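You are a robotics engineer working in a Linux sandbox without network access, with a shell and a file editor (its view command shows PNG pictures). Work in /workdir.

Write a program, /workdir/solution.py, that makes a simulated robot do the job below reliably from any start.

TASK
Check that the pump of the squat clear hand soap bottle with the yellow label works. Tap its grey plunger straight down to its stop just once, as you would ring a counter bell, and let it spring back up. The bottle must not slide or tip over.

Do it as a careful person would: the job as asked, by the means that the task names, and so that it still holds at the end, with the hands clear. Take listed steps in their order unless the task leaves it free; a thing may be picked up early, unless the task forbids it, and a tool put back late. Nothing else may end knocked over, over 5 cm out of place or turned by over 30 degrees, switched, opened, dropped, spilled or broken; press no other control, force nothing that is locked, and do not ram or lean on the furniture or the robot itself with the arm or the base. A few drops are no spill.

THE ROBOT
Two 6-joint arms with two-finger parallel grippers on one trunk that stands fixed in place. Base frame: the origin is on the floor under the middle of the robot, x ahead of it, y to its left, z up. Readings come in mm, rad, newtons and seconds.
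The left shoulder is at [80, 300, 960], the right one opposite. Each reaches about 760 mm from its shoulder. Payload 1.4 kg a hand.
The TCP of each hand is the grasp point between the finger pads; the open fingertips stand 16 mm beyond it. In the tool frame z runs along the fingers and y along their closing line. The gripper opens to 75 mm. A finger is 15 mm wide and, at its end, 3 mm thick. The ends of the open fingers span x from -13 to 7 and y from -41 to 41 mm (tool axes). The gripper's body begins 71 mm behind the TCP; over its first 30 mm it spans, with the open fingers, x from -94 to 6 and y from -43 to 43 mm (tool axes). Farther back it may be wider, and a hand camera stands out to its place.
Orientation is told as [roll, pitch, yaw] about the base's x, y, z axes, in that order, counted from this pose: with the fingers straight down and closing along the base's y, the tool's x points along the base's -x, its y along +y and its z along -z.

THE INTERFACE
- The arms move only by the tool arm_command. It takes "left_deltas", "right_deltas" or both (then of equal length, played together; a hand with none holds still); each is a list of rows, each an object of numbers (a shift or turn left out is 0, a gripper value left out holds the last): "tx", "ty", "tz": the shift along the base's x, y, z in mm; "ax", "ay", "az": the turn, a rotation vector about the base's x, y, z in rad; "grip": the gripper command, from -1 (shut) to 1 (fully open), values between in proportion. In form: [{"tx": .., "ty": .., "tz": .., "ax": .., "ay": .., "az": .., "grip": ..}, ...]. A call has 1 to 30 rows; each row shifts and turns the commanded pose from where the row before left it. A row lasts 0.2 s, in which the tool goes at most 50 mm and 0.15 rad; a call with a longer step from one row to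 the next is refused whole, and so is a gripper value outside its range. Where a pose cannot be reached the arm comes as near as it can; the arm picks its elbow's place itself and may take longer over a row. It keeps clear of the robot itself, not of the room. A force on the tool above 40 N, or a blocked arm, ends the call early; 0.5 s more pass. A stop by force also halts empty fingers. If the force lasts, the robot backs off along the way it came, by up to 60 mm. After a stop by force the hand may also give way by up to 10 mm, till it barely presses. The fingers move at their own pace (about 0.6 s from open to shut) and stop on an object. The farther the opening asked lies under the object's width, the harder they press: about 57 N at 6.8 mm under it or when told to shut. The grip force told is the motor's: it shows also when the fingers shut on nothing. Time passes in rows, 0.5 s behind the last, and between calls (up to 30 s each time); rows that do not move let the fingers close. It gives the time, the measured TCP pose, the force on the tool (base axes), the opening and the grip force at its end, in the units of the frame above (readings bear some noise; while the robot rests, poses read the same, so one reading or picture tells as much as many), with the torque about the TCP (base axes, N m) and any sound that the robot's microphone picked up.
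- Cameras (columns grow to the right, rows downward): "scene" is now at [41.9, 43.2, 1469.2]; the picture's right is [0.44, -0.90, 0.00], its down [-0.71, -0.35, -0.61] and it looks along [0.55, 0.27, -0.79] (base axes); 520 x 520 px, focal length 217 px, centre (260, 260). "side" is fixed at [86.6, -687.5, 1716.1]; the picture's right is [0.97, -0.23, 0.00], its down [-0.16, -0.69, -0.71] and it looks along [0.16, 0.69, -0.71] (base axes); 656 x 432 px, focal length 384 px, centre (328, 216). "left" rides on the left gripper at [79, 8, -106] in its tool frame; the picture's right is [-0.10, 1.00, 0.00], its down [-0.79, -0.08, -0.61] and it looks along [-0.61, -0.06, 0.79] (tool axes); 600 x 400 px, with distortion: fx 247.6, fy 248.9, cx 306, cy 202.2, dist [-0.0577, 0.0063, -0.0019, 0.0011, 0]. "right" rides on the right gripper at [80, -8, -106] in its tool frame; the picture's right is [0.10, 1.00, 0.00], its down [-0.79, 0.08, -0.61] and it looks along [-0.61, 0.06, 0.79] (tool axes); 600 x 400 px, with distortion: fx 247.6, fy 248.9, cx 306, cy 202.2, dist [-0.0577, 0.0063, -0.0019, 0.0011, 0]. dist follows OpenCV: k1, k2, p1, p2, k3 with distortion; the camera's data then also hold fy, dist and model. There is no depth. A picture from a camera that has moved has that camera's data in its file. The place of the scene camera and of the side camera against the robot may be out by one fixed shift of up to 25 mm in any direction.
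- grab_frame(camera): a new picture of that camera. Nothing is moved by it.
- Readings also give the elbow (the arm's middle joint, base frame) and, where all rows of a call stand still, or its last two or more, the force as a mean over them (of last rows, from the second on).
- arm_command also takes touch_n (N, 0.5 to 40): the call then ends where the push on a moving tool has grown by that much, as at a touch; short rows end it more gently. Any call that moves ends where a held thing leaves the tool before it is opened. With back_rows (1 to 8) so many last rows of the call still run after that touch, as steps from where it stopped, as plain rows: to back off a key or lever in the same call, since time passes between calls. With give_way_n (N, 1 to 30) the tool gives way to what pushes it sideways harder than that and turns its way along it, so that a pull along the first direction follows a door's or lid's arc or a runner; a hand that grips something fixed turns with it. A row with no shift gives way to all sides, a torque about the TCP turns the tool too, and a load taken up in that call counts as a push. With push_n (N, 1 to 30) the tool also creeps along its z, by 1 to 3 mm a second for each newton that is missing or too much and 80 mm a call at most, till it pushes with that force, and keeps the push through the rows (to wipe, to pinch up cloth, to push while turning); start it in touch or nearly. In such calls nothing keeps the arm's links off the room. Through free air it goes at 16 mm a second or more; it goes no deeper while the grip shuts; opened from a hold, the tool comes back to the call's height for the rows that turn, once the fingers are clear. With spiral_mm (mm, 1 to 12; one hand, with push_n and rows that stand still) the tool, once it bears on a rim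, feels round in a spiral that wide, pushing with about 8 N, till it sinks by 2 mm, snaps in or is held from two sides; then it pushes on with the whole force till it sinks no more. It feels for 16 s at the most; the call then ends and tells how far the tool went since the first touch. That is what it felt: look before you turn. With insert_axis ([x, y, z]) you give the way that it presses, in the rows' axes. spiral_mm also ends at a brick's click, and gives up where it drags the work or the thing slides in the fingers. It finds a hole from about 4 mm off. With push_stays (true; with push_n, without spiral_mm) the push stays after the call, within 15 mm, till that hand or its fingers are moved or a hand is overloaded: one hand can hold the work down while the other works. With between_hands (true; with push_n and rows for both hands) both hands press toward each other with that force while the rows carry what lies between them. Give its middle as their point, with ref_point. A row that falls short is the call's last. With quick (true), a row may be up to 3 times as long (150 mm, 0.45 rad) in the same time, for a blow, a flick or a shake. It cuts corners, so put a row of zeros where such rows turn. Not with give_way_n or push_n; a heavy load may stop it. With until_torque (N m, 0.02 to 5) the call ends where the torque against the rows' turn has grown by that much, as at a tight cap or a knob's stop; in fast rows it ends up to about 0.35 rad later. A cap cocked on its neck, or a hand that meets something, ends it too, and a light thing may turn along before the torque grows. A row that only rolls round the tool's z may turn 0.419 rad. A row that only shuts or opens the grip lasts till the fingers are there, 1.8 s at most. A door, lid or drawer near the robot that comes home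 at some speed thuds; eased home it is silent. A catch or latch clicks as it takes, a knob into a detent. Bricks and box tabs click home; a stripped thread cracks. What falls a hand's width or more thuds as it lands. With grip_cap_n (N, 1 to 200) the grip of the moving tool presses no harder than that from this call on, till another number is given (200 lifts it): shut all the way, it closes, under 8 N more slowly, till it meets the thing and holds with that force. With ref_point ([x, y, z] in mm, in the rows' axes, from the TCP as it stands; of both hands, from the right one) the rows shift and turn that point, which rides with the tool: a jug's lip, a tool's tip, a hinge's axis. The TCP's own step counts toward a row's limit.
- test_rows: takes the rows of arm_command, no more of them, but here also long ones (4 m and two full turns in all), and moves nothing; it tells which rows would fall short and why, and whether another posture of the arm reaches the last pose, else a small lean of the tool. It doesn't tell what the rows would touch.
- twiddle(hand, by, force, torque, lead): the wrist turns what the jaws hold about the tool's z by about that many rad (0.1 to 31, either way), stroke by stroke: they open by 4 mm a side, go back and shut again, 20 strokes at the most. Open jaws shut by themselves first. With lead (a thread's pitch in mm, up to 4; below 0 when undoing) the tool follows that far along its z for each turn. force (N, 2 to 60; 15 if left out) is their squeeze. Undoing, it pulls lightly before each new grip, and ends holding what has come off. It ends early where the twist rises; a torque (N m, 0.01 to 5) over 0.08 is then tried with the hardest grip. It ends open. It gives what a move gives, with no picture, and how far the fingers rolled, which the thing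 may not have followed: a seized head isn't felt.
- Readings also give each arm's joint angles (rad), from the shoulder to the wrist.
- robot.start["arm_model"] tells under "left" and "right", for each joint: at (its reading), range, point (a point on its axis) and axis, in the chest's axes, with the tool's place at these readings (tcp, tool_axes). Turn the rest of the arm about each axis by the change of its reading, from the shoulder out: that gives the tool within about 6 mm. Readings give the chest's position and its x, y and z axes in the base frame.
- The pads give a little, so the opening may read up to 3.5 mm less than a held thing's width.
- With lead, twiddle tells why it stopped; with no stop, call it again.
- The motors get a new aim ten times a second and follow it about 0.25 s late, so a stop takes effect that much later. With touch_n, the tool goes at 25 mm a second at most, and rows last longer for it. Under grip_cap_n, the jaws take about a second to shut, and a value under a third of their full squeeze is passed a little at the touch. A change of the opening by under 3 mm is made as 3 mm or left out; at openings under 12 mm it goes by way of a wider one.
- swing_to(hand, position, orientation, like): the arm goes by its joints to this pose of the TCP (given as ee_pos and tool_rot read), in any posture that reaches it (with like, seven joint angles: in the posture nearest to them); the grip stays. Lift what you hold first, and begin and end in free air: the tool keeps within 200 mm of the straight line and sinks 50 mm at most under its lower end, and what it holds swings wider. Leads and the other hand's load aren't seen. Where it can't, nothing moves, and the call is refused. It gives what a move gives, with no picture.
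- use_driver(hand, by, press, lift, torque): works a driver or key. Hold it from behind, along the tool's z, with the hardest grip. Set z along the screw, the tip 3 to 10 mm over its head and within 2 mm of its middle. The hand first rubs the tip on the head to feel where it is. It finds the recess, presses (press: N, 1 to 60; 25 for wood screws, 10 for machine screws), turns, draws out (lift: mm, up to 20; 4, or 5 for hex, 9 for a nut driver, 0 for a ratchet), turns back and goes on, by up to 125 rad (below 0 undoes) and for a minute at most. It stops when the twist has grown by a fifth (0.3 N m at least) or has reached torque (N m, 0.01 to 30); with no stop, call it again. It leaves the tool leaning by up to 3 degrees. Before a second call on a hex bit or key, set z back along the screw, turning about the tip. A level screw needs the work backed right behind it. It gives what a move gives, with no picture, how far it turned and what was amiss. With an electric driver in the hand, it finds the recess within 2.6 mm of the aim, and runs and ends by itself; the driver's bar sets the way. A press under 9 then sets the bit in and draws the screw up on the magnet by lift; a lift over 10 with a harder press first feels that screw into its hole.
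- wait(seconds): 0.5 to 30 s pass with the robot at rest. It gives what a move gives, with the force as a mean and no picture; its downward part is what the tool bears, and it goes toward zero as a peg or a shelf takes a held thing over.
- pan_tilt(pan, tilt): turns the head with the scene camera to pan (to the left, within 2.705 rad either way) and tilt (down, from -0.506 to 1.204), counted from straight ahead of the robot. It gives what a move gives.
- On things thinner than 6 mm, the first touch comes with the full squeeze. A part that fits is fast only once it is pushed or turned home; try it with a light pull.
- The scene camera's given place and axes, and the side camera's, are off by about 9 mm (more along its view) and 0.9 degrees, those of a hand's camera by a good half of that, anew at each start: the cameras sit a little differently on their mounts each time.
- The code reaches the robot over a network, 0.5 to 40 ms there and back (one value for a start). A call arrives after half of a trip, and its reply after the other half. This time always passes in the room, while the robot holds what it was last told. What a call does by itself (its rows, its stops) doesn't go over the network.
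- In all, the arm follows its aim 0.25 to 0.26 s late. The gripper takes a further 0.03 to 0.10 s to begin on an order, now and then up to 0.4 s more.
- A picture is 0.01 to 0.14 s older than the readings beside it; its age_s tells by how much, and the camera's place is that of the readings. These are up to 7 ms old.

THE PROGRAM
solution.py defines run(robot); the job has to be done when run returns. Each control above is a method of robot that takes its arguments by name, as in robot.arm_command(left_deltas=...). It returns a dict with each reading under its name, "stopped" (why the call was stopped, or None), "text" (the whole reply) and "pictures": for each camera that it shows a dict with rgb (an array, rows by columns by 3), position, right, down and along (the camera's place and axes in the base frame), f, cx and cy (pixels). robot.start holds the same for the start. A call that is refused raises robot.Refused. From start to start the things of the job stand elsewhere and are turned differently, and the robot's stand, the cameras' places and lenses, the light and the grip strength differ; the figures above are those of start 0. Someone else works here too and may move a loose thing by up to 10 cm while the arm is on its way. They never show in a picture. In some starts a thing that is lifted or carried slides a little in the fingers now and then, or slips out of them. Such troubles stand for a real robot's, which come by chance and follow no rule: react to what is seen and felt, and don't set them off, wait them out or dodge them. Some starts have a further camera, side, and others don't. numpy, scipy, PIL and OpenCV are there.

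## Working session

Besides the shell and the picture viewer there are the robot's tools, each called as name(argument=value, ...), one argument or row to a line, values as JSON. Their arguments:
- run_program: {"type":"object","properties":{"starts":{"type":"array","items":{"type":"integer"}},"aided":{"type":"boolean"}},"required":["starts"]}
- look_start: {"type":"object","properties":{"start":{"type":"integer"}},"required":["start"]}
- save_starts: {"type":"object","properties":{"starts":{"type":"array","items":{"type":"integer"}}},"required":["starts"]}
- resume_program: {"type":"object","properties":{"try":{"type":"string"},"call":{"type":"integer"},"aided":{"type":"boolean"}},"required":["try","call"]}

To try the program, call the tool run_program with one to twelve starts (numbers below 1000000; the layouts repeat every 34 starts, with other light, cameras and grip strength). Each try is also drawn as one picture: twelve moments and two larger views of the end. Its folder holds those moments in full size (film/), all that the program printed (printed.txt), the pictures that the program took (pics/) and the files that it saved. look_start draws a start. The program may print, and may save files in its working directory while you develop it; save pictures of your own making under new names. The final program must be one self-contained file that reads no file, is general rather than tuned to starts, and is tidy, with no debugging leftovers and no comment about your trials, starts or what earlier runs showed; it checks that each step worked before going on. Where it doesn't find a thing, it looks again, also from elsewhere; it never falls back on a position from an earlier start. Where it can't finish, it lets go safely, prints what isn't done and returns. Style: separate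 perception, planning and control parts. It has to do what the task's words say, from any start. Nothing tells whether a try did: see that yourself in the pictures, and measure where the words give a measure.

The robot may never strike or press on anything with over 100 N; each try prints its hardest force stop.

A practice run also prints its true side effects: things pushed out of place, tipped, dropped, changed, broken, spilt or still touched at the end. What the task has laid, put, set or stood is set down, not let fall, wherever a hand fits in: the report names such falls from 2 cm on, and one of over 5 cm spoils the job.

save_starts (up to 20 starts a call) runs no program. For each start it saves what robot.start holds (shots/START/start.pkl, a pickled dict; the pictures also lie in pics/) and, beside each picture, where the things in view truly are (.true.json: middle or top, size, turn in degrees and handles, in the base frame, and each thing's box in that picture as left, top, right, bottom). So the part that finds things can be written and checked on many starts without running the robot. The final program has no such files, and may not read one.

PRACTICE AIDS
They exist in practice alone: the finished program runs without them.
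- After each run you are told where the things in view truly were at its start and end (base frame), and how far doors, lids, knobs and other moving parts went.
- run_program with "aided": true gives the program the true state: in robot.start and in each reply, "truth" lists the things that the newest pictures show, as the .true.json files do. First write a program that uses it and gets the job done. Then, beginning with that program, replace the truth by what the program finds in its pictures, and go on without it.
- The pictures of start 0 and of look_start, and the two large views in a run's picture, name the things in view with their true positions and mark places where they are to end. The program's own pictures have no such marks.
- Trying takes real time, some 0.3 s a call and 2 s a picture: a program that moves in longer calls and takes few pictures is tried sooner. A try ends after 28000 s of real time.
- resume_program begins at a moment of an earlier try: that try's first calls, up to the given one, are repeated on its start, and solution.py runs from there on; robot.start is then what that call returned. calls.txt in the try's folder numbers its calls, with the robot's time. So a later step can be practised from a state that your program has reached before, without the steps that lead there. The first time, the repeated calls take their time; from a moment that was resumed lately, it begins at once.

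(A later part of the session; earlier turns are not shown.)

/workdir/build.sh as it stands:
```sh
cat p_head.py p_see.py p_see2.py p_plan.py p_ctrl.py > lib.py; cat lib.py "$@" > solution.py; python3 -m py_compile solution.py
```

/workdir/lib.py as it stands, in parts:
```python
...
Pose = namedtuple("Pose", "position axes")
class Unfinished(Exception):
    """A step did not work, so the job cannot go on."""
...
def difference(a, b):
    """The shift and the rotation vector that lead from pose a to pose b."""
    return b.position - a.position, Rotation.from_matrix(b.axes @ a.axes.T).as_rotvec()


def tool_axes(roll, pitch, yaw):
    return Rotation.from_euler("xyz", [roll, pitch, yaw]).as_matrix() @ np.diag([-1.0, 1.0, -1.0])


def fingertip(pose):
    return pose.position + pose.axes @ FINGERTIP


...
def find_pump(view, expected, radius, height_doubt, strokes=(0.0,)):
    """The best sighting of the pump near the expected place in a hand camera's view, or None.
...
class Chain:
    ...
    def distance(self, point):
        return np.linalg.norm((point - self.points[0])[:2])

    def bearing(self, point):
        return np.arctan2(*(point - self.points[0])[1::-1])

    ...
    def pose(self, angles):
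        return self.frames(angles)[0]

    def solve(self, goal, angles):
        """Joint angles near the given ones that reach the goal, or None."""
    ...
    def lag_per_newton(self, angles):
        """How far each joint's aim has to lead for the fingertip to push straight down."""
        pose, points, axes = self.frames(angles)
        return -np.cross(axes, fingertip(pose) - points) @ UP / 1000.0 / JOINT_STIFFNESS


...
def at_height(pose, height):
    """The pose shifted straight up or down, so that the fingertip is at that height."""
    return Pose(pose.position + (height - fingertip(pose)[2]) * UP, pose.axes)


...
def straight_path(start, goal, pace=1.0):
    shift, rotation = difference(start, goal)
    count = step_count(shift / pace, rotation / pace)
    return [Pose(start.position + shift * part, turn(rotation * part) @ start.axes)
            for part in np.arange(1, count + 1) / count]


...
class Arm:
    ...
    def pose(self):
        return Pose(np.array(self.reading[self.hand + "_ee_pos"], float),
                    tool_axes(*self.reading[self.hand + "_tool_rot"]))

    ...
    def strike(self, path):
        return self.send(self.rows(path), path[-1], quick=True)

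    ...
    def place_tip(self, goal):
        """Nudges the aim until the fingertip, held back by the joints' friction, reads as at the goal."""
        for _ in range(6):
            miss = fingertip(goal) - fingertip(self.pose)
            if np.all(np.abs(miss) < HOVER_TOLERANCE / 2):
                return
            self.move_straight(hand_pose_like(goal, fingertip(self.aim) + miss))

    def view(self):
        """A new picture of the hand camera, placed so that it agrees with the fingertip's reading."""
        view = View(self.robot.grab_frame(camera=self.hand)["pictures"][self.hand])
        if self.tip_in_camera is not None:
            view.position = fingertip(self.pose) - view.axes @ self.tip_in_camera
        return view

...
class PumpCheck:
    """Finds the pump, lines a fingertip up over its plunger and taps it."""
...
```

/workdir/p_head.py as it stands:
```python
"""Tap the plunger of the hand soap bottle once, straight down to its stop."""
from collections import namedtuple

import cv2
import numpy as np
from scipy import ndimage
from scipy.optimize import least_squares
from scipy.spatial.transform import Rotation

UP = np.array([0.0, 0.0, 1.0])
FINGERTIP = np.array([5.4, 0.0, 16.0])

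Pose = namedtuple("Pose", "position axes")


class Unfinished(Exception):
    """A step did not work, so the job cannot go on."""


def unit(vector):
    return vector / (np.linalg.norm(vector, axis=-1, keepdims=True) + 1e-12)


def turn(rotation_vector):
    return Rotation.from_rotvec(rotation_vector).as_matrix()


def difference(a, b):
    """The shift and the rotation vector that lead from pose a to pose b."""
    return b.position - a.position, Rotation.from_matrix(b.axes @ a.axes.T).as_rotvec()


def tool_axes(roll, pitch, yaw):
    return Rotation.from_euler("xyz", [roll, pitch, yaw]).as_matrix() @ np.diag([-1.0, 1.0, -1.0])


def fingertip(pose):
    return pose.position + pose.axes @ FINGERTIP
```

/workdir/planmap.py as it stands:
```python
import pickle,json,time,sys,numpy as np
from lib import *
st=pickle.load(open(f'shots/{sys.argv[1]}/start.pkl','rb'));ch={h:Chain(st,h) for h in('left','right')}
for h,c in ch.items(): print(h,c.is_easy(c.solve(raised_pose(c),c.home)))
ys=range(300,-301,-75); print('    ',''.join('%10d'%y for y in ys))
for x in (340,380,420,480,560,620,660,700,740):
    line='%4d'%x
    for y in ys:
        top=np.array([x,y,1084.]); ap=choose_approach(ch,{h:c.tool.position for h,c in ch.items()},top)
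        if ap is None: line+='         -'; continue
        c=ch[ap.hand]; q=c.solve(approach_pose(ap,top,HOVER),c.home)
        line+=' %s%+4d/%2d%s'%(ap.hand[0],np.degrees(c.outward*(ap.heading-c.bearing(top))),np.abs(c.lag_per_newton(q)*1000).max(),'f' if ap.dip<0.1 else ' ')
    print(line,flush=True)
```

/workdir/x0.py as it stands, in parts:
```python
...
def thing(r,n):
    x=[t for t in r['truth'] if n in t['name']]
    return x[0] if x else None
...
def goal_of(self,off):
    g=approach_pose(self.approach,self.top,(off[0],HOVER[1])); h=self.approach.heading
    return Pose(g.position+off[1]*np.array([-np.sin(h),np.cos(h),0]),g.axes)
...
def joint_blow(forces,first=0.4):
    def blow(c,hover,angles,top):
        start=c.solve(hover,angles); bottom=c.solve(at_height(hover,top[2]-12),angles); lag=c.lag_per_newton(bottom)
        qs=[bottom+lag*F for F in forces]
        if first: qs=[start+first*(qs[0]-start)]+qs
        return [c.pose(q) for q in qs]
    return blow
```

```bash
cd /workdir && cat >> x0.py <<'EOF'
def stats(self,n,blow,name,spread=2.0):
    a=self.arm; c=a.chain; h=self.approach.heading; B=np.array([[np.cos(h),np.sin(h),0],[-np.sin(h),np.cos(h),0],[0,0,1]])
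    b0=thing(a.reading,'bottle'); rng=np.random.default_rng(); R=[]; note=''
    head='%s %s r%.0f bend%.0f dip%.0f hd%.0f'%(name,a.hand[0],c.distance(self.top),np.degrees(c.outward*(h-c.bearing(self.top))),np.degrees(self.approach.dip),np.degrees(h))
    for i in range(n):
        if i and i%12==0:
            a.place_tip(goal_of(self,(1,0))); f=find_pump(a.view(),self.top,30,25)
            if f is None: note+=' lost'; break
            self.top=f.top
        a.place_tip(goal_of(self,rng.uniform(-spread,spread,2)+[1,0]))
        hover=a.pose; o=B@(fingertip(hover)-self.top); t0=a.reading['clock']
        ok=a.strike(blow(c,hover,a.angles,self.top)); b=thing(a.reading,'bottle'); p=thing(a.reading,'pump')
        d=B@(fingertip(a.pose)-fingertip(hover)); why=a.reading['stopped']; dt=a.reading['clock']-t0
        R.append((p['now'] if p else -1,ok,b['tilt'] if b else -1,d[0],d[1]))
        if why and 'blocked' not in why: note+=' [%d %s dt%.1f o%s d%s]'%(i,why[:60],dt,o,d)
        a.strike(straight_path(a.aim,at_height(hover,self.top[2]+22),pace=3.0)); b=thing(a.reading,'bottle')
        if b is None or b['tilt']>5 or np.linalg.norm(np.subtract(b['centre'],b0['centre']))>15: note+=' FELL at %d o%s d%s'%(i,o,d); break
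    R=np.array(R,float); g=R[R[:,1]>0] if R[:,1].any() else R
    print(head,'n%d stopped%d'%(len(R),(R[:,1]==0).sum()),'held',np.percentile(g[:,0],[0,50,100]),'tilt',np.bincount(np.clip(g[:,2],0,9).astype(int)),'d',g[:,3:].mean(0),g[:,3:].std(0),note)
    raise Unfinished('end')
EOF
cat > x1.py <<'EOF'
def tap(self):
    stats(self,36,joint_blow([15,15,8.5]),'now')
PumpCheck.tap=tap
EOF
sh build.sh x0.py x1.py
```

```text
(no output)
```

run_program(
  starts=[6,40,74,142,176,210,21,25,31,14],
  aided=true,
)

```text
start 6: the program ran to its end; ended at 225 s after 411 calls; force stops 0; side effects: spilled 28 ml or g; something was spilt; picture: runs/035_start6/film.png
truly, at the start (base frame, mm): grey hand soap pump middle [643.0, 19.0, 1074.0], slid to -0.0 (shut 0.0, open 12.0); hand soap bottle middle [645.0, 20.0, 980.0], turned -76.0 degrees; odds drawer middle [507.0, 174.0, 748.0], slid to 0.0 (shut 0.0, open 400.0); utensil drawer middle [507.0, -373.0, 748.0], slid to 0.0 (shut 0.0, open 400.0)
truly, at the end (base frame, mm): grey hand soap pump middle [642.0, 19.0, 1074.0], slid to -0.0 (shut 0.0, open 12.0); hand soap bottle middle [644.0, 20.0, 980.0], turned -75.0 degrees; utensil drawer middle [507.0, -373.0, 748.0], slid to 0.0 (shut 0.0, open 400.0)
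truly, parts that move: grey hand soap pump slides from 0 (shut) to 12 (open) mm: -0 at the start, -0 to 12 on the way, -0 at the end; odds drawer slides from 0 (shut) to 400 (open) mm: 0 at the start, 0 to 0 on the way, 0 at the end; utensil drawer slides from 0 (shut) to 400 (open) mm: 0 at the start, 0 to 0 on the way, 0 at the end
now l r651 bend48 dip3 hd23 n36 stopped0 held [10.1 11.1 12. ] tilt [35  1] d [ 0.  -0.9] [0.9 0.8] 
Not done: end

start 40: the program ran to its end; ended at 230 s after 407 calls; force stops 0; side effects: spilled 28 ml or g; something was spilt; picture: runs/035_start40/film.png
truly, at the start (base frame, mm): grey hand soap pump middle [643.0, 19.0, 1074.0], slid to -0.0 (shut 0.0, open 12.0); hand soap bottle middle [645.0, 20.0, 980.0], turned -76.0 degrees; odds drawer middle [507.0, 174.0, 748.0], slid to 0.0 (shut 0.0, open 400.0); utensil drawer middle [507.0, -373.0, 748.0], slid to 0.0 (shut 0.0, open 400.0)
truly, at the end (base frame, mm): grey hand soap pump middle [642.0, 19.0, 1074.0], slid to -0.0 (shut 0.0, open 12.0); hand soap bottle middle [644.0, 20.0, 980.0], turned -75.0 degrees; utensil drawer middle [507.0, -373.0, 748.0], slid to 0.0 (shut 0.0, open 400.0)
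truly, parts that move: grey hand soap pump slides from 0 (shut) to 12 (open) mm: -0 at the start, -0 to 12 on the way, -0 at the end; odds drawer slides from 0 (shut) to 400 (open) mm: 0 at the start, 0 to 0 on the way, 0 at the end; utensil drawer slides from 0 (shut) to 400 (open) mm: 0 at the start, 0 to 0 on the way, 0 at the end
now l r651 bend48 dip3 hd23 n36 stopped0 held [ 9.8 11.1 12. ] tilt [33  3] d [-0.3 -1.2] [1.1 0.7] 
Not done: end

start 74: the program ran to its end; ended at 209 s after 354 calls; force stops 0; side effects: spilled 28 ml or g; something was spilt; picture: runs/035_start74/film.png
truly, at the start (base frame, mm): grey hand soap pump middle [643.0, 19.0, 1074.0], slid to -0.0 (shut 0.0, open 12.0); hand soap bottle middle [645.0, 20.0, 980.0], turned -76.0 degrees; odds drawer middle [507.0, 174.0, 748.0], slid to 0.0 (shut 0.0, open 400.0); utensil drawer middle [507.0, -373.0, 748.0], slid to 0.0 (shut 0.0, open 400.0)
truly, at the end (base frame, mm): grey hand soap pump middle [642.0, 20.0, 1074.0], slid to -0.0 (shut 0.0, open 12.0); hand soap bottle middle [645.0, 20.0, 980.0], turned -75.0 degrees; utensil drawer middle [507.0, -373.0, 748.0], slid to 0.0 (shut 0.0, open 400.0)
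truly, parts that move: grey hand soap pump slides from 0 (shut) to 12 (open) mm: -0 at the start, -0 to 12 on the way, -0 at the end; odds drawer slides from 0 (shut) to 400 (open) mm: 0 at the start, 0 to 0 on the way, 0 at the end; utensil drawer slides from 0 (shut) to 400 (open) mm: 0 at the start, 0 to 0 on the way, 0 at the end
now l r651 bend41 dip8 hd16 n36 stopped0 held [ 9.9 11.1 12. ] tilt [26 10] d [-0.6 -1.1] [1.2 0.9] 
Not done: end

start 142: the program ran to its end; ended at 215 s after 391 calls; force stops 0; side effects: spilled 28 ml or g; something was spilt; picture: runs/035_start142/film.png
truly, at the start (base frame, mm): grey hand soap pump middle [643.0, 19.0, 1074.0], slid to -0.0 (shut 0.0, open 12.0); hand soap bottle middle [645.0, 20.0, 980.0], turned -76.0 degrees; odds drawer middle [507.0, 174.0, 748.0], slid to 0.0 (shut 0.0, open 400.0); utensil drawer middle [507.0, -373.0, 748.0], slid to 0.0 (shut 0.0, open 400.0)
truly, at the end (base frame, mm): grey hand soap pump middle [642.0, 19.0, 1074.0], slid to -0.0 (shut 0.0, open 12.0); hand soap bottle middle [644.0, 20.0, 980.0], turned -75.0 degrees; utensil drawer middle [507.0, -373.0, 748.0], slid to 0.0 (shut 0.0, open 400.0)
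truly, parts that move: grey hand soap pump slides from 0 (shut) to 12 (open) mm: -0 at the start, -0 to 12 on the way, -0 at the end; odds drawer slides from 0 (shut) to 400 (open) mm: 0 at the start, 0 to 0 on the way, 0 at the end; utensil drawer slides from 0 (shut) to 400 (open) mm: 0 at the start, 0 to 0 on the way, 0 at the end
now l r652 bend48 dip3 hd23 n36 stopped0 held [10.2 11.6 12. ] tilt [32  4] d [ 0.  -1.1] [1.1 0.9] 
Not done: end

start 176: the program ran to its end; ended at 204 s after 352 calls; force stops 0; side effects: spilled 28 ml or g; something was spilt; picture: runs/035_start176/film.png
truly, at the start (base frame, mm): grey hand soap pump middle [643.0, 19.0, 1074.0], slid to -0.0 (shut 0.0, open 12.0); hand soap bottle middle [645.0, 20.0, 980.0], turned -76.0 degrees; odds drawer middle [507.0, 174.0, 748.0], slid to 0.0 (shut 0.0, open 400.0); utensil drawer middle [507.0, -373.0, 748.0], slid to 0.0 (shut 0.0, open 400.0)
truly, at the end (base frame, mm): grey hand soap pump middle [642.0, 19.0, 1074.0], slid to -0.0 (shut 0.0, open 12.0); hand soap bottle middle [645.0, 20.0, 980.0], turned -74.0 degrees; utensil drawer middle [507.0, -373.0, 748.0], slid to 0.0 (shut 0.0, open 400.0)
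truly, parts that move: grey hand soap pump slides from 0 (shut) to 12 (open) mm: -0 at the start, -0 to 12 on the way, -0 at the end; odds drawer slides from 0 (shut) to 400 (open) mm: 0 at the start, 0 to 0 on the way, 0 at the end; utensil drawer slides from 0 (shut) to 400 (open) mm: 0 at the start, 0 to 0 on the way, 0 at the end
now l r651 bend48 dip3 hd23 n36 stopped0 held [ 9.9 11.2 12. ] tilt [35  1] d [-0.3 -1.6] [0.8 0.8] 
Not done: end

start 210: the program ran to its end; ended at 227 s after 415 calls; force stops 0; side effects: spilled 28 ml or g; something was spilt; picture: runs/035_start210/film.png
truly, at the start (base frame, mm): grey hand soap pump middle [643.0, 19.0, 1074.0], slid to -0.0 (shut 0.0, open 12.0); hand soap bottle middle [645.0, 20.0, 980.0], turned -76.0 degrees; odds drawer middle [507.0, 174.0, 748.0], slid to 0.0 (shut 0.0, open 400.0); utensil drawer middle [507.0, -373.0, 748.0], slid to 0.0 (shut 0.0, open 400.0)
truly, at the end (base frame, mm): grey hand soap pump middle [642.0, 19.0, 1074.0], slid to -0.0 (shut 0.0, open 12.0); hand soap bottle middle [644.0, 20.0, 980.0], turned -75.0 degrees; utensil drawer middle [507.0, -373.0, 748.0], slid to 0.0 (shut 0.0, open 400.0)
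truly, parts that move: grey hand soap pump slides from 0 (shut) to 12 (open) mm: -0 at the start, -0 to 11.9 on the way, -0 at the end; odds drawer slides from 0 (shut) to 400 (open) mm: 0 at the start, 0 to 0 on the way, 0 at the end; utensil drawer slides from 0 (shut) to 400 (open) mm: 0 at the start, 0 to 0 on the way, 0 at the end
now l r653 bend48 dip3 hd23 n36 stopped0 held [ 9.6 10.8 11.9] tilt [35  1] d [ 0.2 -0.6] [0.7 0.7] 
Not done: end

start 21: the program ran to its end; ended at 253 s after 474 calls; force stops 0; side effects: spilled 28 ml or g; something was spilt; picture: runs/035_start21/film.png
truly, at the start (base frame, mm): grey hand soap pump middle [678.0, 60.0, 1074.0], slid to -0.0 (shut 0.0, open 12.0); hand soap bottle middle [679.0, 62.0, 980.0], turned -13.0 degrees; odds drawer middle [507.0, 174.0, 748.0], slid to 0.0 (shut 0.0, open 400.0); utensil drawer middle [507.0, -373.0, 748.0], slid to 0.0 (shut 0.0, open 400.0)
truly, at the end (base frame, mm): grey hand soap pump middle [678.0, 59.0, 1074.0], slid to -0.0 (shut 0.0, open 12.0); hand soap bottle middle [679.0, 61.0, 980.0], turned -12.0 degrees; utensil drawer middle [507.0, -373.0, 748.0], slid to 0.0 (shut 0.0, open 400.0)
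truly, parts that move: grey hand soap pump slides from 0 (shut) to 12 (open) mm: -0 at the start, -0 to 12 on the way, -0 at the end; odds drawer slides from 0 (shut) to 400 (open) mm: 0 at the start, 0 to 0 on the way, 0 at the end; utensil drawer slides from 0 (shut) to 400 (open) mm: 0 at the start, 0 to 0 on the way, 0 at the end
now l r661 bend39 dip3 hd19 n36 stopped0 held [ 9.1 10.6 12. ] tilt [36] d [ 0.4 -0.4] [2.2 1.8] 
Not done: end

start 25: the program ran to its end; ended at 260 s after 474 calls; force stops 0; side effects: spilled 28 ml or g; something was spilt; picture: runs/035_start25/film.png
truly, at the start (base frame, mm): grey hand soap pump middle [683.0, 15.0, 1074.0], slid to -0.0 (shut 0.0, open 12.0); hand soap bottle middle [683.0, 18.0, 980.0], turned 5.0 degrees; utensil drawer middle [557.0, -323.0, 748.0], slid to 0.0 (shut 0.0, open 400.0); odds drawer middle [557.0, 224.0, 748.0], slid to 0.0 (shut 0.0, open 400.0)
truly, at the end (base frame, mm): grey hand soap pump middle [686.0, 13.0, 1074.0], slid to -0.0 (shut 0.0, open 12.0); hand soap bottle middle [686.0, 16.0, 980.0], turned 6.0 degrees; utensil drawer middle [557.0, -323.0, 748.0], slid to 0.0 (shut 0.0, open 400.0)
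truly, parts that move: grey hand soap pump slides from 0 (shut) to 12 (open) mm: -0 at the start, -0 to 12 on the way, -0 at the end; utensil drawer slides from 0 (shut) to 400 (open) mm: 0 at the start, 0 to 0 on the way, 0 at the end; odds drawer slides from 0 (shut) to 400 (open) mm: 0 at the start, 0 to 0 on the way, 0 at the end
now l r691 bend33 dip3 hd9 n36 stopped33 held [10.8 10.9 12. ] tilt [2 1] d [1.1 0.2] [0.4 1.2] 
Not done: end

start 31: the program ran to its end; ended at 234 s after 415 calls; force stops 0; side effects: spilled 28 ml or g; something was spilt; picture: runs/035_start31/film.png
truly, at the start (base frame, mm): grey hand soap pump middle [671.0, -38.0, 1074.0], slid to -0.0 (shut 0.0, open 12.0); hand soap bottle middle [673.0, -39.0, 980.0], turned -111.0 degrees; utensil drawer middle [557.0, -373.0, 748.0], slid to 0.0 (shut 0.0, open 400.0); odds drawer middle [557.0, 174.0, 748.0], slid to 0.0 (shut 0.0, open 400.0)
truly, at the end (base frame, mm): grey hand soap pump middle [669.0, -39.0, 1074.0], slid to -0.0 (shut 0.0, open 12.0); hand soap bottle middle [671.0, -39.0, 980.0], turned -111.0 degrees; odds drawer middle [557.0, 174.0, 748.0], slid to 0.0 (shut 0.0, open 400.0)
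truly, parts that move: grey hand soap pump slides from 0 (shut) to 12 (open) mm: -0 at the start, -0 to 11.9 on the way, -0 at the end; utensil drawer slides from 0 (shut) to 400 (open) mm: 0 at the start, 0 to 0 on the way, 0 at the end; odds drawer slides from 0 (shut) to 400 (open) mm: 0 at the start, 0 to 0 on the way, 0 at the end
now r r662 bend39 dip3 hd-16 n36 stopped0 held [ 9.4 10.8 11.9] tilt [29  6  1] d [-0.6  0.9] [1.4 1. ] 
Not done: end

start 14: the program ran to its end; ended at 195 s after 335 calls; force stops 0; side effects: spilled 28 ml or g; something was spilt; picture: runs/035_start14/film.png
truly, at the start (base frame, mm): grey hand soap pump middle [615.0, -7.0, 1074.0], slid to -0.0 (shut 0.0, open 12.0); hand soap bottle middle [615.0, -9.0, 980.0], turned 173.0 degrees; odds drawer middle [507.0, 174.0, 748.0], slid to 0.0 (shut 0.0, open 400.0); utensil drawer middle [507.0, -373.0, 748.0], slid to 0.0 (shut 0.0, open 400.0)
truly, at the end (base frame, mm): grey hand soap pump middle [616.0, -7.0, 1074.0], slid to -0.0 (shut 0.0, open 12.0); hand soap bottle middle [615.0, -10.0, 980.0], turned 173.0 degrees; utensil drawer middle [507.0, -373.0, 748.0], slid to 0.0 (shut 0.0, open 400.0)
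truly, parts that move: grey hand soap pump slides from 0 (shut) to 12 (open) mm: -0 at the start, -0 to 11.9 on the way, -0 at the end; odds drawer slides from 0 (shut) to 400 (open) mm: 0 at the start, 0 to 0 on the way, 0 at the end; utensil drawer slides from 0 (shut) to 400 (open) mm: 0 at the start, 0 to 0 on the way, 0 at the end
now l r634 bend52 dip3 hd23 n36 stopped0 held [ 9.9 11.1 11.9] tilt [36] d [-0.3 -0.7] [0.7 0.5] 
Not done: end
```

```bash
cd /workdir && sh build.sh hook.py && sed -e 's/top=np.array(\[x,y,1084.\])/top=np.array([x,y,float(sys.argv[2])])/' -e 's/for x in (340,380,420,480,560,620,660,700,740)/for x in (300,340,380,480,560,620,660,690,720,750,780)/' planmap.py > planmap2.py && (python3 planmap2.py 0 1097 > /tmp/a.txt & python3 planmap2.py 9 1072 > /tmp/b.txt; wait; cat /tmp/a.txt /tmp/b.txt)
```

```text
left True
right True
            300       225       150        75         0       -75      -150      -225      -300
 300         - r -52/13  r +52/12  r +48/13  r -39/14  l -48/13  l +52/12  l +52/13  l +48/15f
 340 l  +0/24  r -52/13  r +52/12  r +48/13  r +44/13  l +48/13  l +52/12  l +52/13  r  +0/24 
 380 l  +4/24  r -48/15  r +40/17  r +48/13  r +44/14  l +48/13  l +52/13  l +48/15  r  +4/24 
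 480 l +44/14  l +44/14  l +48/13  l +48/13  r +52/12  r +48/13  r +48/13  r +44/14  r +44/14 
 560 l +48/13  l +48/13  l +52/12  l +52/13  r +52/13  r +52/13  r +52/12  r +48/13  r +48/13 
 620 l +52/13  l +52/13  l +52/13  l +52/13  r +44/16  r +52/13  r +52/13  r +52/13  r +52/13 
 660 l +52/13  l +52/13  l +48/15  l +48/15f r +36/19f r +48/15f r +48/15  r +52/13  r +52/13 
 690 l +52/14f l +44/16  l +40/17  l +40/18f l +12/24  r +40/18f r +40/17  r +44/16  r +52/14f
 720 l +36/19  l +40/18f l +36/19f l +16/23  l  +0/25f r +16/23  r +36/19f r +40/18f r +36/19 
 750 l +20/22  l +28/21f l  +3/24          -         -         - r  +3/24  r +28/21f r +20/22 
 780 l  +8/25f l  +4/25f         -         -         -         -         - r  +4/25f r  +8/25f
left True
right True
            300       225       150        75         0       -75      -150      -225      -300
 300         - r -52/13  r +52/12  r -48/13  l -39/14  l -48/13  l +52/12  l -52/13  r  -8/22 
 340 l  +0/24  r -52/13  r +52/12  r +48/13  l -44/13  l +48/13  l +52/12  l -52/13  r  +0/24 
 380 l  +4/24  r -52/13  r +40/17  r +48/13  l +44/14  l +48/13  l +40/17  l -52/13  r  +4/24 
 480 l +44/14  l +44/14  l +48/13  l +48/13  l +52/12  r +48/13  r +48/13  r +44/14  r +44/14 
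 560 l +48/13  l +48/13  l +52/12  l +52/13  l +52/13  r +52/13  r +52/12  r +48/14  r +48/13 
 620 l +52/13  l +52/13  l +52/13  l +56/12  l +48/15  r +56/12  r +52/13  r +52/13  r +52/13 
 660 l +56/12  l +56/12  l +52/13  l +52/14f l +44/17f r +52/14f r +52/13  r +56/12  r +56/12 
 690 l +48/15  l +48/15  l +44/16  l +44/17f r +24/22  r +44/17f r +44/16  r +48/15  r +48/15 
 720 l +40/17  l +44/17f l +40/18f l +24/22  r +16/24f r +24/22  r +40/18f r +44/17f r +40/17 
 750 l +36/19f l +24/22  l +20/22  l +16/24f         - r +16/24f r +28/21f r +24/22  r +36/19f
 780 l  +0/24  l +16/24f l  +4/25f         -         -         - r  +3/25f r +16/24f r  +0/24 
```

run_program(
  starts=[21,31,25,55,65,59],
)

```text
start 21: the program ran to its end; ended at 37 s after 43 calls; force stops 0; side effects: none; picture: runs/036_start21/film.png
truly, at the start (base frame, mm): grey hand soap pump middle [678.0, 60.0, 1074.0], slid to -0.0 (shut 0.0, open 12.0); hand soap bottle middle [679.0, 62.0, 980.0], turned -13.0 degrees; odds drawer middle [507.0, 174.0, 748.0], slid to 0.0 (shut 0.0, open 400.0); utensil drawer middle [507.0, -373.0, 748.0], slid to 0.0 (shut 0.0, open 400.0)
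truly, at the end (base frame, mm): grey hand soap pump middle [678.0, 60.0, 1074.0], slid to -0.0 (shut 0.0, open 12.0); hand soap bottle middle [679.0, 62.0, 980.0], turned -13.0 degrees; utensil drawer middle [507.0, -373.0, 748.0], slid to 0.0 (shut 0.0, open 400.0)
truly, parts that move: grey hand soap pump slides from 0 (shut) to 12 (open) mm: -0 at the start, -0 to 9.7 on the way, -0 at the end; odds drawer slides from 0 (shut) to 400 (open) mm: 0 at the start, 0 to 0 on the way, 0 at the end; utensil drawer slides from 0 (shut) to 400 (open) mm: 0 at the start, 0 to 0 on the way, 0 at the end
The plunger went down to its stop.
It sprang back up, and the bottle stands where it stood.
r160 q0.55[ 680   57 1096] | r30 q0.60[-49  -5  18] | r30 q0.56[-2 -3  8] | r30 q0.56[1 0 5] | r30 q0.55[ 2  0 10] | HIT l hd19 n4 d13.6 xy[-0.3  1.3] Fz6 | up 1.00s | r20 q0.60 s10.1[ 3  3 -8] | r40 q0.60 s0.8[-49  -1   7]

start 31: the program ran to its end; ended at 37 s after 42 calls; force stops 0; side effects: none; picture: runs/036_start31/film.png
truly, at the start (base frame, mm): grey hand soap pump middle [671.0, -38.0, 1074.0], slid to -0.0 (shut 0.0, open 12.0); hand soap bottle middle [673.0, -39.0, 980.0], turned -111.0 degrees; utensil drawer middle [557.0, -373.0, 748.0], slid to 0.0 (shut 0.0, open 400.0); odds drawer middle [557.0, 174.0, 748.0], slid to 0.0 (shut 0.0, open 400.0)
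truly, at the end (base frame, mm): grey hand soap pump middle [671.0, -38.0, 1074.0], slid to -0.0 (shut 0.0, open 12.0); hand soap bottle middle [673.0, -39.0, 980.0], turned -111.0 degrees; odds drawer middle [557.0, 174.0, 748.0], slid to 0.0 (shut 0.0, open 400.0)
truly, parts that move: grey hand soap pump slides from 0 (shut) to 12 (open) mm: -0 at the start, -0 to 10.2 on the way, -0 at the end; utensil drawer slides from 0 (shut) to 400 (open) mm: 0 at the start, 0 to 0 on the way, 0 at the end; odds drawer slides from 0 (shut) to 400 (open) mm: 0 at the start, 0 to 0 on the way, 0 at the end
The plunger went down to its stop.
It sprang back up, and the bottle stands where it stood.
r160 q0.68[ 670  -30 1111] | r30 q0.62[-55   5  15] | r30 q0.46[-1  6 10] | r30 q0.53[ 2 -1  6] | HIT r hd-16 n4 d15.3 xy[-0.4  0. ] Fz6 | up 1.20s | r20 q0.57 s10.5[ 3 -2 -9] | r40 q0.56 s-0.2[-47  -1  22]

start 25: the program ran to its end; ended at 39 s after 49 calls; force stops 0; side effects: none; picture: runs/036_start25/film.png
truly, at the start (base frame, mm): grey hand soap pump middle [683.0, 15.0, 1074.0], slid to -0.0 (shut 0.0, open 12.0); hand soap bottle middle [683.0, 18.0, 980.0], turned 5.0 degrees; utensil drawer middle [557.0, -323.0, 748.0], slid to 0.0 (shut 0.0, open 400.0); odds drawer middle [557.0, 224.0, 748.0], slid to 0.0 (shut 0.0, open 400.0)
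truly, at the end (base frame, mm): grey hand soap pump middle [683.0, 15.0, 1074.0], slid to -0.0 (shut 0.0, open 12.0); hand soap bottle middle [683.0, 18.0, 980.0], turned 5.0 degrees; utensil drawer middle [557.0, -323.0, 748.0], slid to 0.0 (shut 0.0, open 400.0)
truly, parts that move: grey hand soap pump slides from 0 (shut) to 12 (open) mm: -0 at the start, -0 to 10.6 on the way, -0 at the end; utensil drawer slides from 0 (shut) to 400 (open) mm: 0 at the start, 0 to 0 on the way, 0 at the end; odds drawer slides from 0 (shut) to 400 (open) mm: 0 at the start, 0 to 0 on the way, 0 at the end
The plunger went down to its stop.
It sprang back up, and the bottle stands where it stood.
r160 q0.66[ 683   19 1087] | r30 q0.67[-61   6  21] | r30 q0.65[-1 -6 10] | r30 q0.65[ 2  2 17] | r30 q0.71[ 1  1 11] | HIT l hd9 n4 d13.3 xy[ 0.7 -0.5] Fz7 | up 1.00s | r20 q0.63 s11.1[ 0  0 -9] | r40 q0.73 s0.7[-48  -2   9]

start 55: the program ran to its end; ended at 35 s after 40 calls; force stops 0; side effects: none; picture: runs/036_start55/film.png
truly, at the start (base frame, mm): grey hand soap pump middle [678.0, 60.0, 1074.0], slid to -0.0 (shut 0.0, open 12.0); hand soap bottle middle [679.0, 62.0, 980.0], turned -13.0 degrees; odds drawer middle [507.0, 174.0, 748.0], slid to 0.0 (shut 0.0, open 400.0); utensil drawer middle [507.0, -373.0, 748.0], slid to 0.0 (shut 0.0, open 400.0)
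truly, at the end (base frame, mm): grey hand soap pump middle [678.0, 60.0, 1074.0], slid to -0.0 (shut 0.0, open 12.0); hand soap bottle middle [679.0, 62.0, 980.0], turned -13.0 degrees; utensil drawer middle [507.0, -373.0, 748.0], slid to 0.0 (shut 0.0, open 400.0)
truly, parts that move: grey hand soap pump slides from 0 (shut) to 12 (open) mm: -0 at the start, -0 to 10.2 on the way, -0 at the end; odds drawer slides from 0 (shut) to 400 (open) mm: 0 at the start, 0 to 0 on the way, 0 at the end; utensil drawer slides from 0 (shut) to 400 (open) mm: 0 at the start, 0 to 0 on the way, 0 at the end
The plunger went down to its stop.
It sprang back up, and the bottle stands where it stood.
r160 q0.53[ 678   56 1096] | r30 q0.41[-54  -2  18] | r30 q0.47[ 1 -5 10] | r30 q0.53[1 1 9] | HIT l hd14 n4 d14.1 xy[-3.3  0. ] Fz6 | up 1.00s | r20 q0.51 s11.1[ 0  4 -9] | r40 q0.53 s-0.2[-49  -1   6]

start 65: the program ran to its end; ended at 36 s after 42 calls; force stops 0; side effects: none; picture: runs/036_start65/film.png
truly, at the start (base frame, mm): grey hand soap pump middle [671.0, -38.0, 1074.0], slid to -0.0 (shut 0.0, open 12.0); hand soap bottle middle [673.0, -39.0, 980.0], turned -111.0 degrees; utensil drawer middle [557.0, -373.0, 748.0], slid to 0.0 (shut 0.0, open 400.0); odds drawer middle [557.0, 174.0, 748.0], slid to 0.0 (shut 0.0, open 400.0)
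truly, at the end (base frame, mm): grey hand soap pump middle [671.0, -38.0, 1074.0], slid to -0.0 (shut 0.0, open 12.0); hand soap bottle middle [673.0, -39.0, 980.0], turned -111.0 degrees; odds drawer middle [557.0, 174.0, 748.0], slid to 0.0 (shut 0.0, open 400.0)
truly, parts that move: grey hand soap pump slides from 0 (shut) to 12 (open) mm: -0 at the start, -0 to 10.5 on the way, -0 at the end; utensil drawer slides from 0 (shut) to 400 (open) mm: 0 at the start, 0 to 0 on the way, 0 at the end; odds drawer slides from 0 (shut) to 400 (open) mm: 0 at the start, 0 to 0 on the way, 0 at the end
The plunger went down to its stop.
It sprang back up, and the bottle stands where it stood.
r160 q0.60[ 669  -30 1108] | r30 q0.59[-61   4  17] | r30 q0.44[ 5  5 10] | r30 q0.46[ 0 -1 10] | HIT r hd-16 n4 d15.5 xy[-0.1  1.8] Fz8 | up 1.10s | r20 q0.56 s8.8[ -6  -2 -10] | r40 q0.45 s-0.2[-48  -2  19]

start 59: the program ran to its end; ended at 36 s after 42 calls; force stops 0; side effects: none; picture: runs/036_start59/film.png
truly, at the start (base frame, mm): grey hand soap pump middle [683.0, 15.0, 1074.0], slid to -0.0 (shut 0.0, open 12.0); hand soap bottle middle [683.0, 18.0, 980.0], turned 5.0 degrees; utensil drawer middle [557.0, -323.0, 748.0], slid to 0.0 (shut 0.0, open 400.0); odds drawer middle [557.0, 224.0, 748.0], slid to 0.0 (shut 0.0, open 400.0)
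truly, at the end (base frame, mm): grey hand soap pump middle [683.0, 16.0, 1074.0], slid to -0.0 (shut 0.0, open 12.0); hand soap bottle middle [683.0, 18.0, 980.0], turned 5.0 degrees; utensil drawer middle [557.0, -323.0, 748.0], slid to 0.0 (shut 0.0, open 400.0)
truly, parts that move: grey hand soap pump slides from 0 (shut) to 12 (open) mm: -0 at the start, -0 to 9.1 on the way, -0 at the end; utensil drawer slides from 0 (shut) to 400 (open) mm: 0 at the start, 0 to 0 on the way, 0 at the end; odds drawer slides from 0 (shut) to 400 (open) mm: 0 at the start, 0 to 0 on the way, 0 at the end
The plunger went down to its stop.
It sprang back up, and the bottle stands where it stood.
r160 q0.56[ 683   19 1084] | r30 q0.54[-63   6  18] | r30 q0.53[ 0 -2 17] | r30 q0.54[ 0 -2 10] | HIT l hd9 n4 d12.6 xy[-1.6 -0.7] Fz4 | up 1.10s | r20 q0.55 s8.1[-5 -2 -8] | r40 q0.59 s0.8[-48  -1  10]
```

```bash
cd /workdir && cat > x1.py <<'EOF'
def tap(self):
    a=self.arm; c=a.chain; h=self.approach.heading; B=np.array([[np.cos(h),np.sin(h),0],[-np.sin(h),np.cos(h),0],[0,0,1]])
    rng=np.random.default_rng(); a.view(); out={}
    for i in range(16):
        F=(13,13,11.5,14.5)[i%4]
        a.place_tip(goal_of(self,rng.uniform(-2,2,2)+[1,0]))
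        hover=a.pose; bottom=c.solve(at_height(hover,self.top[2]-12),a.angles); lag=c.lag_per_newton(bottom)
        per=np.linalg.norm(difference(c.pose(bottom),c.pose(bottom+lag))[0]); aims=[c.pose(bottom+p*F*lag) for p in(.5,1)]
        one=per*13<=105 and np.abs(lag).max()*13<=.225; s=''; t0=a.reading['clock']
        for path in ([aims] if one else [[x] for x in aims]):
            ok=a.strike(path); s+='%s%s/'%(thing(a.reading,'pump')['now'],'' if ok else 'X')
            if not ok: break
        out.setdefault(F,[]).append(s+'e%.0f'%(self.top[2]-fingertip(a.pose)[2])+('t%d'%thing(a.reading,'bottle')['tilt'] if thing(a.reading,'bottle')['tilt'] else ''))
        a.strike(straight_path(a.aim,at_height(hover,self.top[2]+28),pace=3.0))
    print(a.hand,'r%.0f bend%.0f per%.1f lag%.0f'%(c.distance(self.top),np.degrees(c.outward*(h-c.bearing(self.top))),per,1000*np.abs(lag).max()))
    for F in out: print(F,' '.join(out[F]))
    raise Unfinished('end')
PumpCheck.tap=tap
EOF
sh build.sh x0.py x1.py
```

```text
(no output)
```

run_program(
  starts=[25,21,31,6,14,15,4,0],
  aided=true,
)

```text
start 25: the program ran to its end; ended at 133 s after 248 calls; force stops 0; side effects: spilled 28 ml or g; something was spilt; picture: runs/037_start25/film.png
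truly, at the start (base frame, mm): grey hand soap pump middle [683.0, 15.0, 1074.0], slid to -0.0 (shut 0.0, open 12.0); hand soap bottle middle [683.0, 18.0, 980.0], turned 5.0 degrees; utensil drawer middle [557.0, -323.0, 748.0], slid to 0.0 (shut 0.0, open 400.0); odds drawer middle [557.0, 224.0, 748.0], slid to 0.0 (shut 0.0, open 400.0)
truly, at the end (base frame, mm): grey hand soap pump middle [684.0, 15.0, 1074.0], slid to -0.0 (shut 0.0, open 12.0); hand soap bottle middle [684.0, 18.0, 980.0], turned 5.0 degrees; utensil drawer middle [557.0, -323.0, 748.0], slid to 0.0 (shut 0.0, open 400.0)
truly, parts that move: grey hand soap pump slides from 0 (shut) to 12 (open) mm: -0 at the start, -0 to 12 on the way, -0 at the end; utensil drawer slides from 0 (shut) to 400 (open) mm: 0 at the start, 0 to 0 on the way, 0 at the end; odds drawer slides from 0 (shut) to 400 (open) mm: 0 at the start, 0 to 0 on the way, 0 at the end
left r690 bend33 per11.7 lag20
13 7.8/0.8X/e1 9.6/1.3X/e2 10.1/1.5X/e2 10.1/1.6X/e2 10.2/1.3X/e2 10.1/1.0X/e1 10.5/1.6X/e2 9.8/0.9X/e1
11.5 9.4/-0.0X/e-1 8.5/1.0X/e1 8.1/1.1X/e2 9.2/0.4X/e1
14.5 12.0/-0.0X/e-2 10.7/-0.0X/e-0 10.9/1.5X/e2 -0.0X/e-1
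Not done: end

start 21: the program ran to its end; ended at 132 s after 239 calls; force stops 0; side effects: spilled 28 ml or g; something was spilt; picture: runs/037_start21/film.png
truly, at the start (base frame, mm): grey hand soap pump middle [678.0, 60.0, 1074.0], slid to -0.0 (shut 0.0, open 12.0); hand soap bottle middle [679.0, 62.0, 980.0], turned -13.0 degrees; odds drawer middle [507.0, 174.0, 748.0], slid to 0.0 (shut 0.0, open 400.0); utensil drawer middle [507.0, -373.0, 748.0], slid to 0.0 (shut 0.0, open 400.0)
truly, at the end (base frame, mm): grey hand soap pump middle [678.0, 59.0, 1074.0], slid to -0.0 (shut 0.0, open 12.0); hand soap bottle middle [679.0, 62.0, 980.0], turned -13.0 degrees; utensil drawer middle [507.0, -373.0, 748.0], slid to 0.0 (shut 0.0, open 400.0)
truly, parts that move: grey hand soap pump slides from 0 (shut) to 12 (open) mm: -0 at the start, -0 to 12 on the way, -0 at the end; odds drawer slides from 0 (shut) to 400 (open) mm: 0 at the start, 0 to 0 on the way, 0 at the end; utensil drawer slides from 0 (shut) to 400 (open) mm: 0 at the start, 0 to 0 on the way, 0 at the end
left r662 bend35 per10.9 lag19
13 7.3/1.2X/e-0 9.4/1.0X/e-0 9.0/1.5X/e0 9.6/0.0X/e-1 8.6/1.9X/e1 9.5/0.9X/e-0 10.3/1.8X/e1 9.0/1.6X/e0
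11.5 9.2/0.9X/e-1 9.6/-0.0X/e-2 8.4/1.2X/e-0 8.3/1.2X/e-0
14.5 11.2/1.7X/e1 12.0/1.8X/e1 12.0/1.0X/e0 12.0/0.6X/e-0
Not done: end

start 31: the program ran to its end; ended at 125 s after 213 calls; force stops 0; side effects: spilled 28 ml or g; something was spilt; picture: runs/037_start31/film.png
truly, at the start (base frame, mm): grey hand soap pump middle [671.0, -38.0, 1074.0], slid to -0.0 (shut 0.0, open 12.0); hand soap bottle middle [673.0, -39.0, 980.0], turned -111.0 degrees; utensil drawer middle [557.0, -373.0, 748.0], slid to 0.0 (shut 0.0, open 400.0); odds drawer middle [557.0, 174.0, 748.0], slid to 0.0 (shut 0.0, open 400.0)
truly, at the end (base frame, mm): grey hand soap pump middle [670.0, -38.0, 1074.0], slid to -0.0 (shut 0.0, open 12.0); hand soap bottle middle [673.0, -39.0, 980.0], turned -112.0 degrees; odds drawer middle [557.0, 174.0, 748.0], slid to 0.0 (shut 0.0, open 400.0)
truly, parts that move: grey hand soap pump slides from 0 (shut) to 12 (open) mm: -0 at the start, -0 to 12 on the way, -0 at the end; utensil drawer slides from 0 (shut) to 400 (open) mm: 0 at the start, 0 to 0 on the way, 0 at the end; odds drawer slides from 0 (shut) to 400 (open) mm: 0 at the start, 0 to 0 on the way, 0 at the end
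right r662 bend39 per10.4 lag18
13 7.4/1.9X/e2 10.6/1.9X/e3 12.0/1.9X/e3t1 10.2/1.6X/e3 10.8/1.9X/e3 9.6/1.7X/e3 9.6/1.8X/e3t1 9.6/1.8X/e2t1
11.5 9.8/1.8X/e2 9.4/1.6X/e2 7.6/1.8X/e2 10.5/1.8X/e3
14.5 11.9/1.5X/e3t1 9.4/1.6X/e3 11.0/2.0X/e2t2 10.5/2.1X/e3t1
Not done: end

start 6: the program ran to its end; ended at 134 s after 250 calls; force stops 0; side effects: spilled 28 ml or g; something was spilt; picture: runs/037_start6/film.png
truly, at the start (base frame, mm): grey hand soap pump middle [643.0, 19.0, 1074.0], slid to -0.0 (shut 0.0, open 12.0); hand soap bottle middle [645.0, 20.0, 980.0], turned -76.0 degrees; odds drawer middle [507.0, 174.0, 748.0], slid to 0.0 (shut 0.0, open 400.0); utensil drawer middle [507.0, -373.0, 748.0], slid to 0.0 (shut 0.0, open 400.0)
truly, at the end (base frame, mm): grey hand soap pump middle [643.0, 19.0, 1074.0], slid to -0.0 (shut 0.0, open 12.0); hand soap bottle middle [645.0, 19.0, 980.0], turned -75.0 degrees; utensil drawer middle [507.0, -373.0, 748.0], slid to 0.0 (shut 0.0, open 400.0)
truly, parts that move: grey hand soap pump slides from 0 (shut) to 12 (open) mm: -0 at the start, -0 to 11 on the way, -0 at the end; odds drawer slides from 0 (shut) to 400 (open) mm: 0 at the start, 0 to 0 on the way, 0 at the end; utensil drawer slides from 0 (shut) to 400 (open) mm: 0 at the start, 0 to 0 on the way, 0 at the end
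left r651 bend48 per9.0 lag15
13 9.6/0.9X/e0 10.1/1.2X/e1t1 9.5/0.9X/e0 10.6/1.4X/e1 10.5/1.3X/e1t1 8.2/1.4X/e1 9.9/1.3X/e0 10.9/1.2X/e0t1
11.5 10.1/0.3X/e-1 9.6/0.7X/e-0 10.6/-0.0X/e-1t1 9.8/0.9X/e-0t1
14.5 9.9/1.0X/e0 10.1/1.5X/e1t1 10.6/1.0X/e0t1 11.0/0.9X/e0
Not done: end

start 14: the program ran to its end; ended at 99 s after 163 calls; force stops 0; side effects: spilled 28 ml or g; something was spilt; picture: runs/037_start14/film.png
truly, at the start (base frame, mm): grey hand soap pump middle [615.0, -7.0, 1074.0], slid to -0.0 (shut 0.0, open 12.0); hand soap bottle middle [615.0, -9.0, 980.0], turned 173.0 degrees; odds drawer middle [507.0, 174.0, 748.0], slid to 0.0 (shut 0.0, open 400.0); utensil drawer middle [507.0, -373.0, 748.0], slid to 0.0 (shut 0.0, open 400.0)
truly, at the end (base frame, mm): grey hand soap pump middle [618.0, -6.0, 1074.0], slid to -0.0 (shut 0.0, open 12.0); hand soap bottle middle [619.0, -9.0, 980.0], turned -174.0 degrees; utensil drawer middle [507.0, -373.0, 748.0], slid to 0.0 (shut 0.0, open 400.0)
truly, parts that move: grey hand soap pump slides from 0 (shut) to 12 (open) mm: -0 at the start, -0 to 12 on the way, -0 at the end; odds drawer slides from 0 (shut) to 400 (open) mm: 0 at the start, 0 to 0 on the way, 0 at the end; utensil drawer slides from 0 (shut) to 400 (open) mm: 0 at the start, 0 to 0 on the way, 0 at the end
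left r633 bend52 per8.2 lag14
13 6.7/12.0/e15 8.3/12.0/e18 9.1/12.0/e18t1 7.9/12.0/e18 8.7/12.0/e19t1 7.0/12.0/e18t1 9.4/-0.0X/e-2 11.4/12.0/e15t1
11.5 7.8/12.0/e17t1 7.9/12.0/e17t1 -0.0/-0.0/e92t2 12.0/e15
14.5 9.0/12.0/e19t2 8.1/12.0/e19t1 10.6/1.1X/e-0 11.4/0.9X/e-1
Not done: end

start 15: the program ran to its end; ended at 99 s after 177 calls; force stops 0; side effects: spilled 24 ml or g; something was spilt; picture: runs/037_start15/film.png
truly, at the start (base frame, mm): grey hand soap pump middle [621.0, 92.0, 1074.0], slid to -0.0 (shut 0.0, open 12.0); hand soap bottle middle [621.0, 90.0, 980.0], turned -171.0 degrees; odds drawer middle [507.0, 174.0, 748.0], slid to 0.0 (shut 0.0, open 400.0); utensil drawer middle [507.0, -373.0, 748.0], slid to 0.0 (shut 0.0, open 400.0)
truly, at the end (base frame, mm): grey hand soap pump middle [620.0, 93.0, 1074.0], slid to -0.0 (shut 0.0, open 12.0); hand soap bottle middle [621.0, 90.0, 980.0], turned -171.0 degrees; utensil drawer middle [507.0, -373.0, 748.0], slid to 0.0 (shut 0.0, open 400.0)
truly, parts that move: grey hand soap pump slides from 0 (shut) to 12 (open) mm: -0 at the start, -0 to 12 on the way, -0 at the end; odds drawer slides from 0 (shut) to 400 (open) mm: 0 at the start, 0 to 0 on the way, 0 at the end; utensil drawer slides from 0 (shut) to 400 (open) mm: 0 at the start, 0 to 0 on the way, 0 at the end
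left r599 bend52 per7.8 lag14
13 12.0/e16 12.0/e16 12.0/e16 12.0/e16 12.0/e16 12.0/e16 12.0/e16 12.0/e16
11.5 12.0/e15 12.0/e15 12.0/e15 12.0/e15
14.5 12.0/e16 12.0/e16 12.0/e16 12.0/e16
Not done: end

start 4: the program ran to its end; ended at 90 s after 155 calls; force stops 0; side effects: spilled 24 ml or g; something was spilt; picture: runs/037_start4/film.png
truly, at the start (base frame, mm): grey hand soap pump middle [513.0, 28.0, 1074.0], slid to -0.0 (shut 0.0, open 12.0); hand soap bottle middle [511.0, 27.0, 980.0], turned 109.0 degrees; utensil drawer middle [607.0, -373.0, 748.0], slid to 0.0 (shut 0.0, open 400.0); odds drawer middle [607.0, 174.0, 748.0], slid to 0.0 (shut 0.0, open 400.0)
truly, at the end (base frame, mm): grey hand soap pump middle [513.0, 28.0, 1074.0], slid to -0.0 (shut 0.0, open 12.0); hand soap bottle middle [511.0, 27.0, 980.0], turned 110.0 degrees; utensil drawer middle [607.0, -373.0, 748.0], slid to 0.0 (shut 0.0, open 400.0)
truly, parts that move: grey hand soap pump slides from 0 (shut) to 12 (open) mm: -0 at the start, -0 to 12 on the way, -0 at the end; utensil drawer slides from 0 (shut) to 400 (open) mm: 0 at the start, 0 to 0 on the way, 0 at the end; odds drawer slides from 0 (shut) to 400 (open) mm: 0 at the start, 0 to 0 on the way, 0 at the end
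left r525 bend52 per6.6 lag13
13 12.0/e16 12.0/e15 12.0/e15 12.0/e16 12.0/e15 12.0/e15 12.0/e15 12.0/e15
11.5 12.0/e15 12.0/e15 12.0/e15 12.0/e15
14.5 12.0/e16 12.0/e16 12.0/e16 12.0/e16
Not done: end

start 0: the program ran to its end; ended at 105 s after 171 calls; force stops 0; side effects: spilled 26 ml or g; something was spilt; picture: runs/037_start0/film.png
truly, at the start (base frame, mm): grey hand soap pump middle [380.0, 193.0, 1074.0], slid to -0.0 (shut 0.0, open 12.0); hand soap bottle middle [378.0, 192.0, 980.0], turned 113.0 degrees; odds drawer middle [507.0, 174.0, 748.0], slid to 0.0 (shut 0.0, open 400.0); utensil drawer middle [507.0, -373.0, 748.0], slid to 0.0 (shut 0.0, open 400.0)
truly, at the end (base frame, mm): grey hand soap pump middle [380.0, 193.0, 1074.0], slid to -0.0 (shut 0.0, open 12.0); hand soap bottle middle [378.0, 192.0, 980.0], turned 112.0 degrees; odds drawer middle [507.0, 174.0, 748.0], slid to 0.0 (shut 0.0, open 400.0)
truly, parts that move: grey hand soap pump slides from 0 (shut) to 12 (open) mm: -0 at the start, -0 to 12 on the way, -0 at the end; odds drawer slides from 0 (shut) to 400 (open) mm: 0 at the start, 0 to 0 on the way, 0 at the end; utensil drawer slides from 0 (shut) to 400 (open) mm: 0 at the start, 0 to 0 on the way, 0 at the end
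right r584 bend-52 per7.5 lag13
13 12.0/e16 12.0/e15 12.0/e16 1.5X/e0 1.6X/e0 1.8X/e1 0.4X/e-0 0.8X/e-0
11.5 12.0/e15 12.0/e15 12.0/e16 12.0/e15
14.5 1.0X/e0 1.7X/e1 2.2X/e1 2.1X/e1
Not done: end
```

```bash
cd /workdir && python3 - <<'EOF'
L=[l.split() for l in open('runs/037_start14/calls.txt')]
s=''
for i,l in enumerate(L):
    if l[3]=='arm_command' and L[i-1][3]!='test_rows': s+=' %s(%.1f)'%(l[0],float(l[1])-float(L[i-1][1]))
    elif s and not s.endswith('|'): s+=' |'
print(s)
EOF
cat > e12.py <<'EOF'


import pickle
np.set_printoptions(suppress=True,precision=2,linewidth=200)
def run(robot):
    r=robot.start; g=robot.grab_frame(camera='left')
    p=Pose(np.array(r['left_ee_pos']),tool_axes(*r['left_tool_rot']))
    print('tip',fingertip(p),'axes z',p.axes[:,2],r['left_joint angles'],[(t['centre'],t.get('tilt'),t.get('yaw'),t.get('now')) for t in g['truth'][:2]])
    pickle.dump((r,g),open('r.pkl','wb'))
EOF
sh build.sh e12.py
```

```text
 6(1.5) | 19(0.8) 20(0.8) 21(0.9) | 26(0.8) 27(0.7) 28(0.9) | 41(0.7) 42(0.7) 43(1.0) | 52(0.9) 53(0.7) 54(1.0) | 57(0.8) 58(0.7) 59(0.9) | 64(0.8) 65(0.7) 66(0.9) | 73(0.7) 74(0.8) 75(0.9) | 84(0.8) 85(0.8) 86(0.9) | 91(0.8) 92(0.8) 93(0.9) | 104(0.7) 105(0.8) 106(0.9) | 119(0.7) 120(0.7) 121(1.0) | 126(0.7) 127(1.3) 128(0.7) | 131(1.1) 132(1.2) 133(0.7) | 146(0.7) 147(0.7) 148(1.0) 149(1.0) 150(1.0) | 157(0.9) 158(1.2) 159(0.8) |
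```

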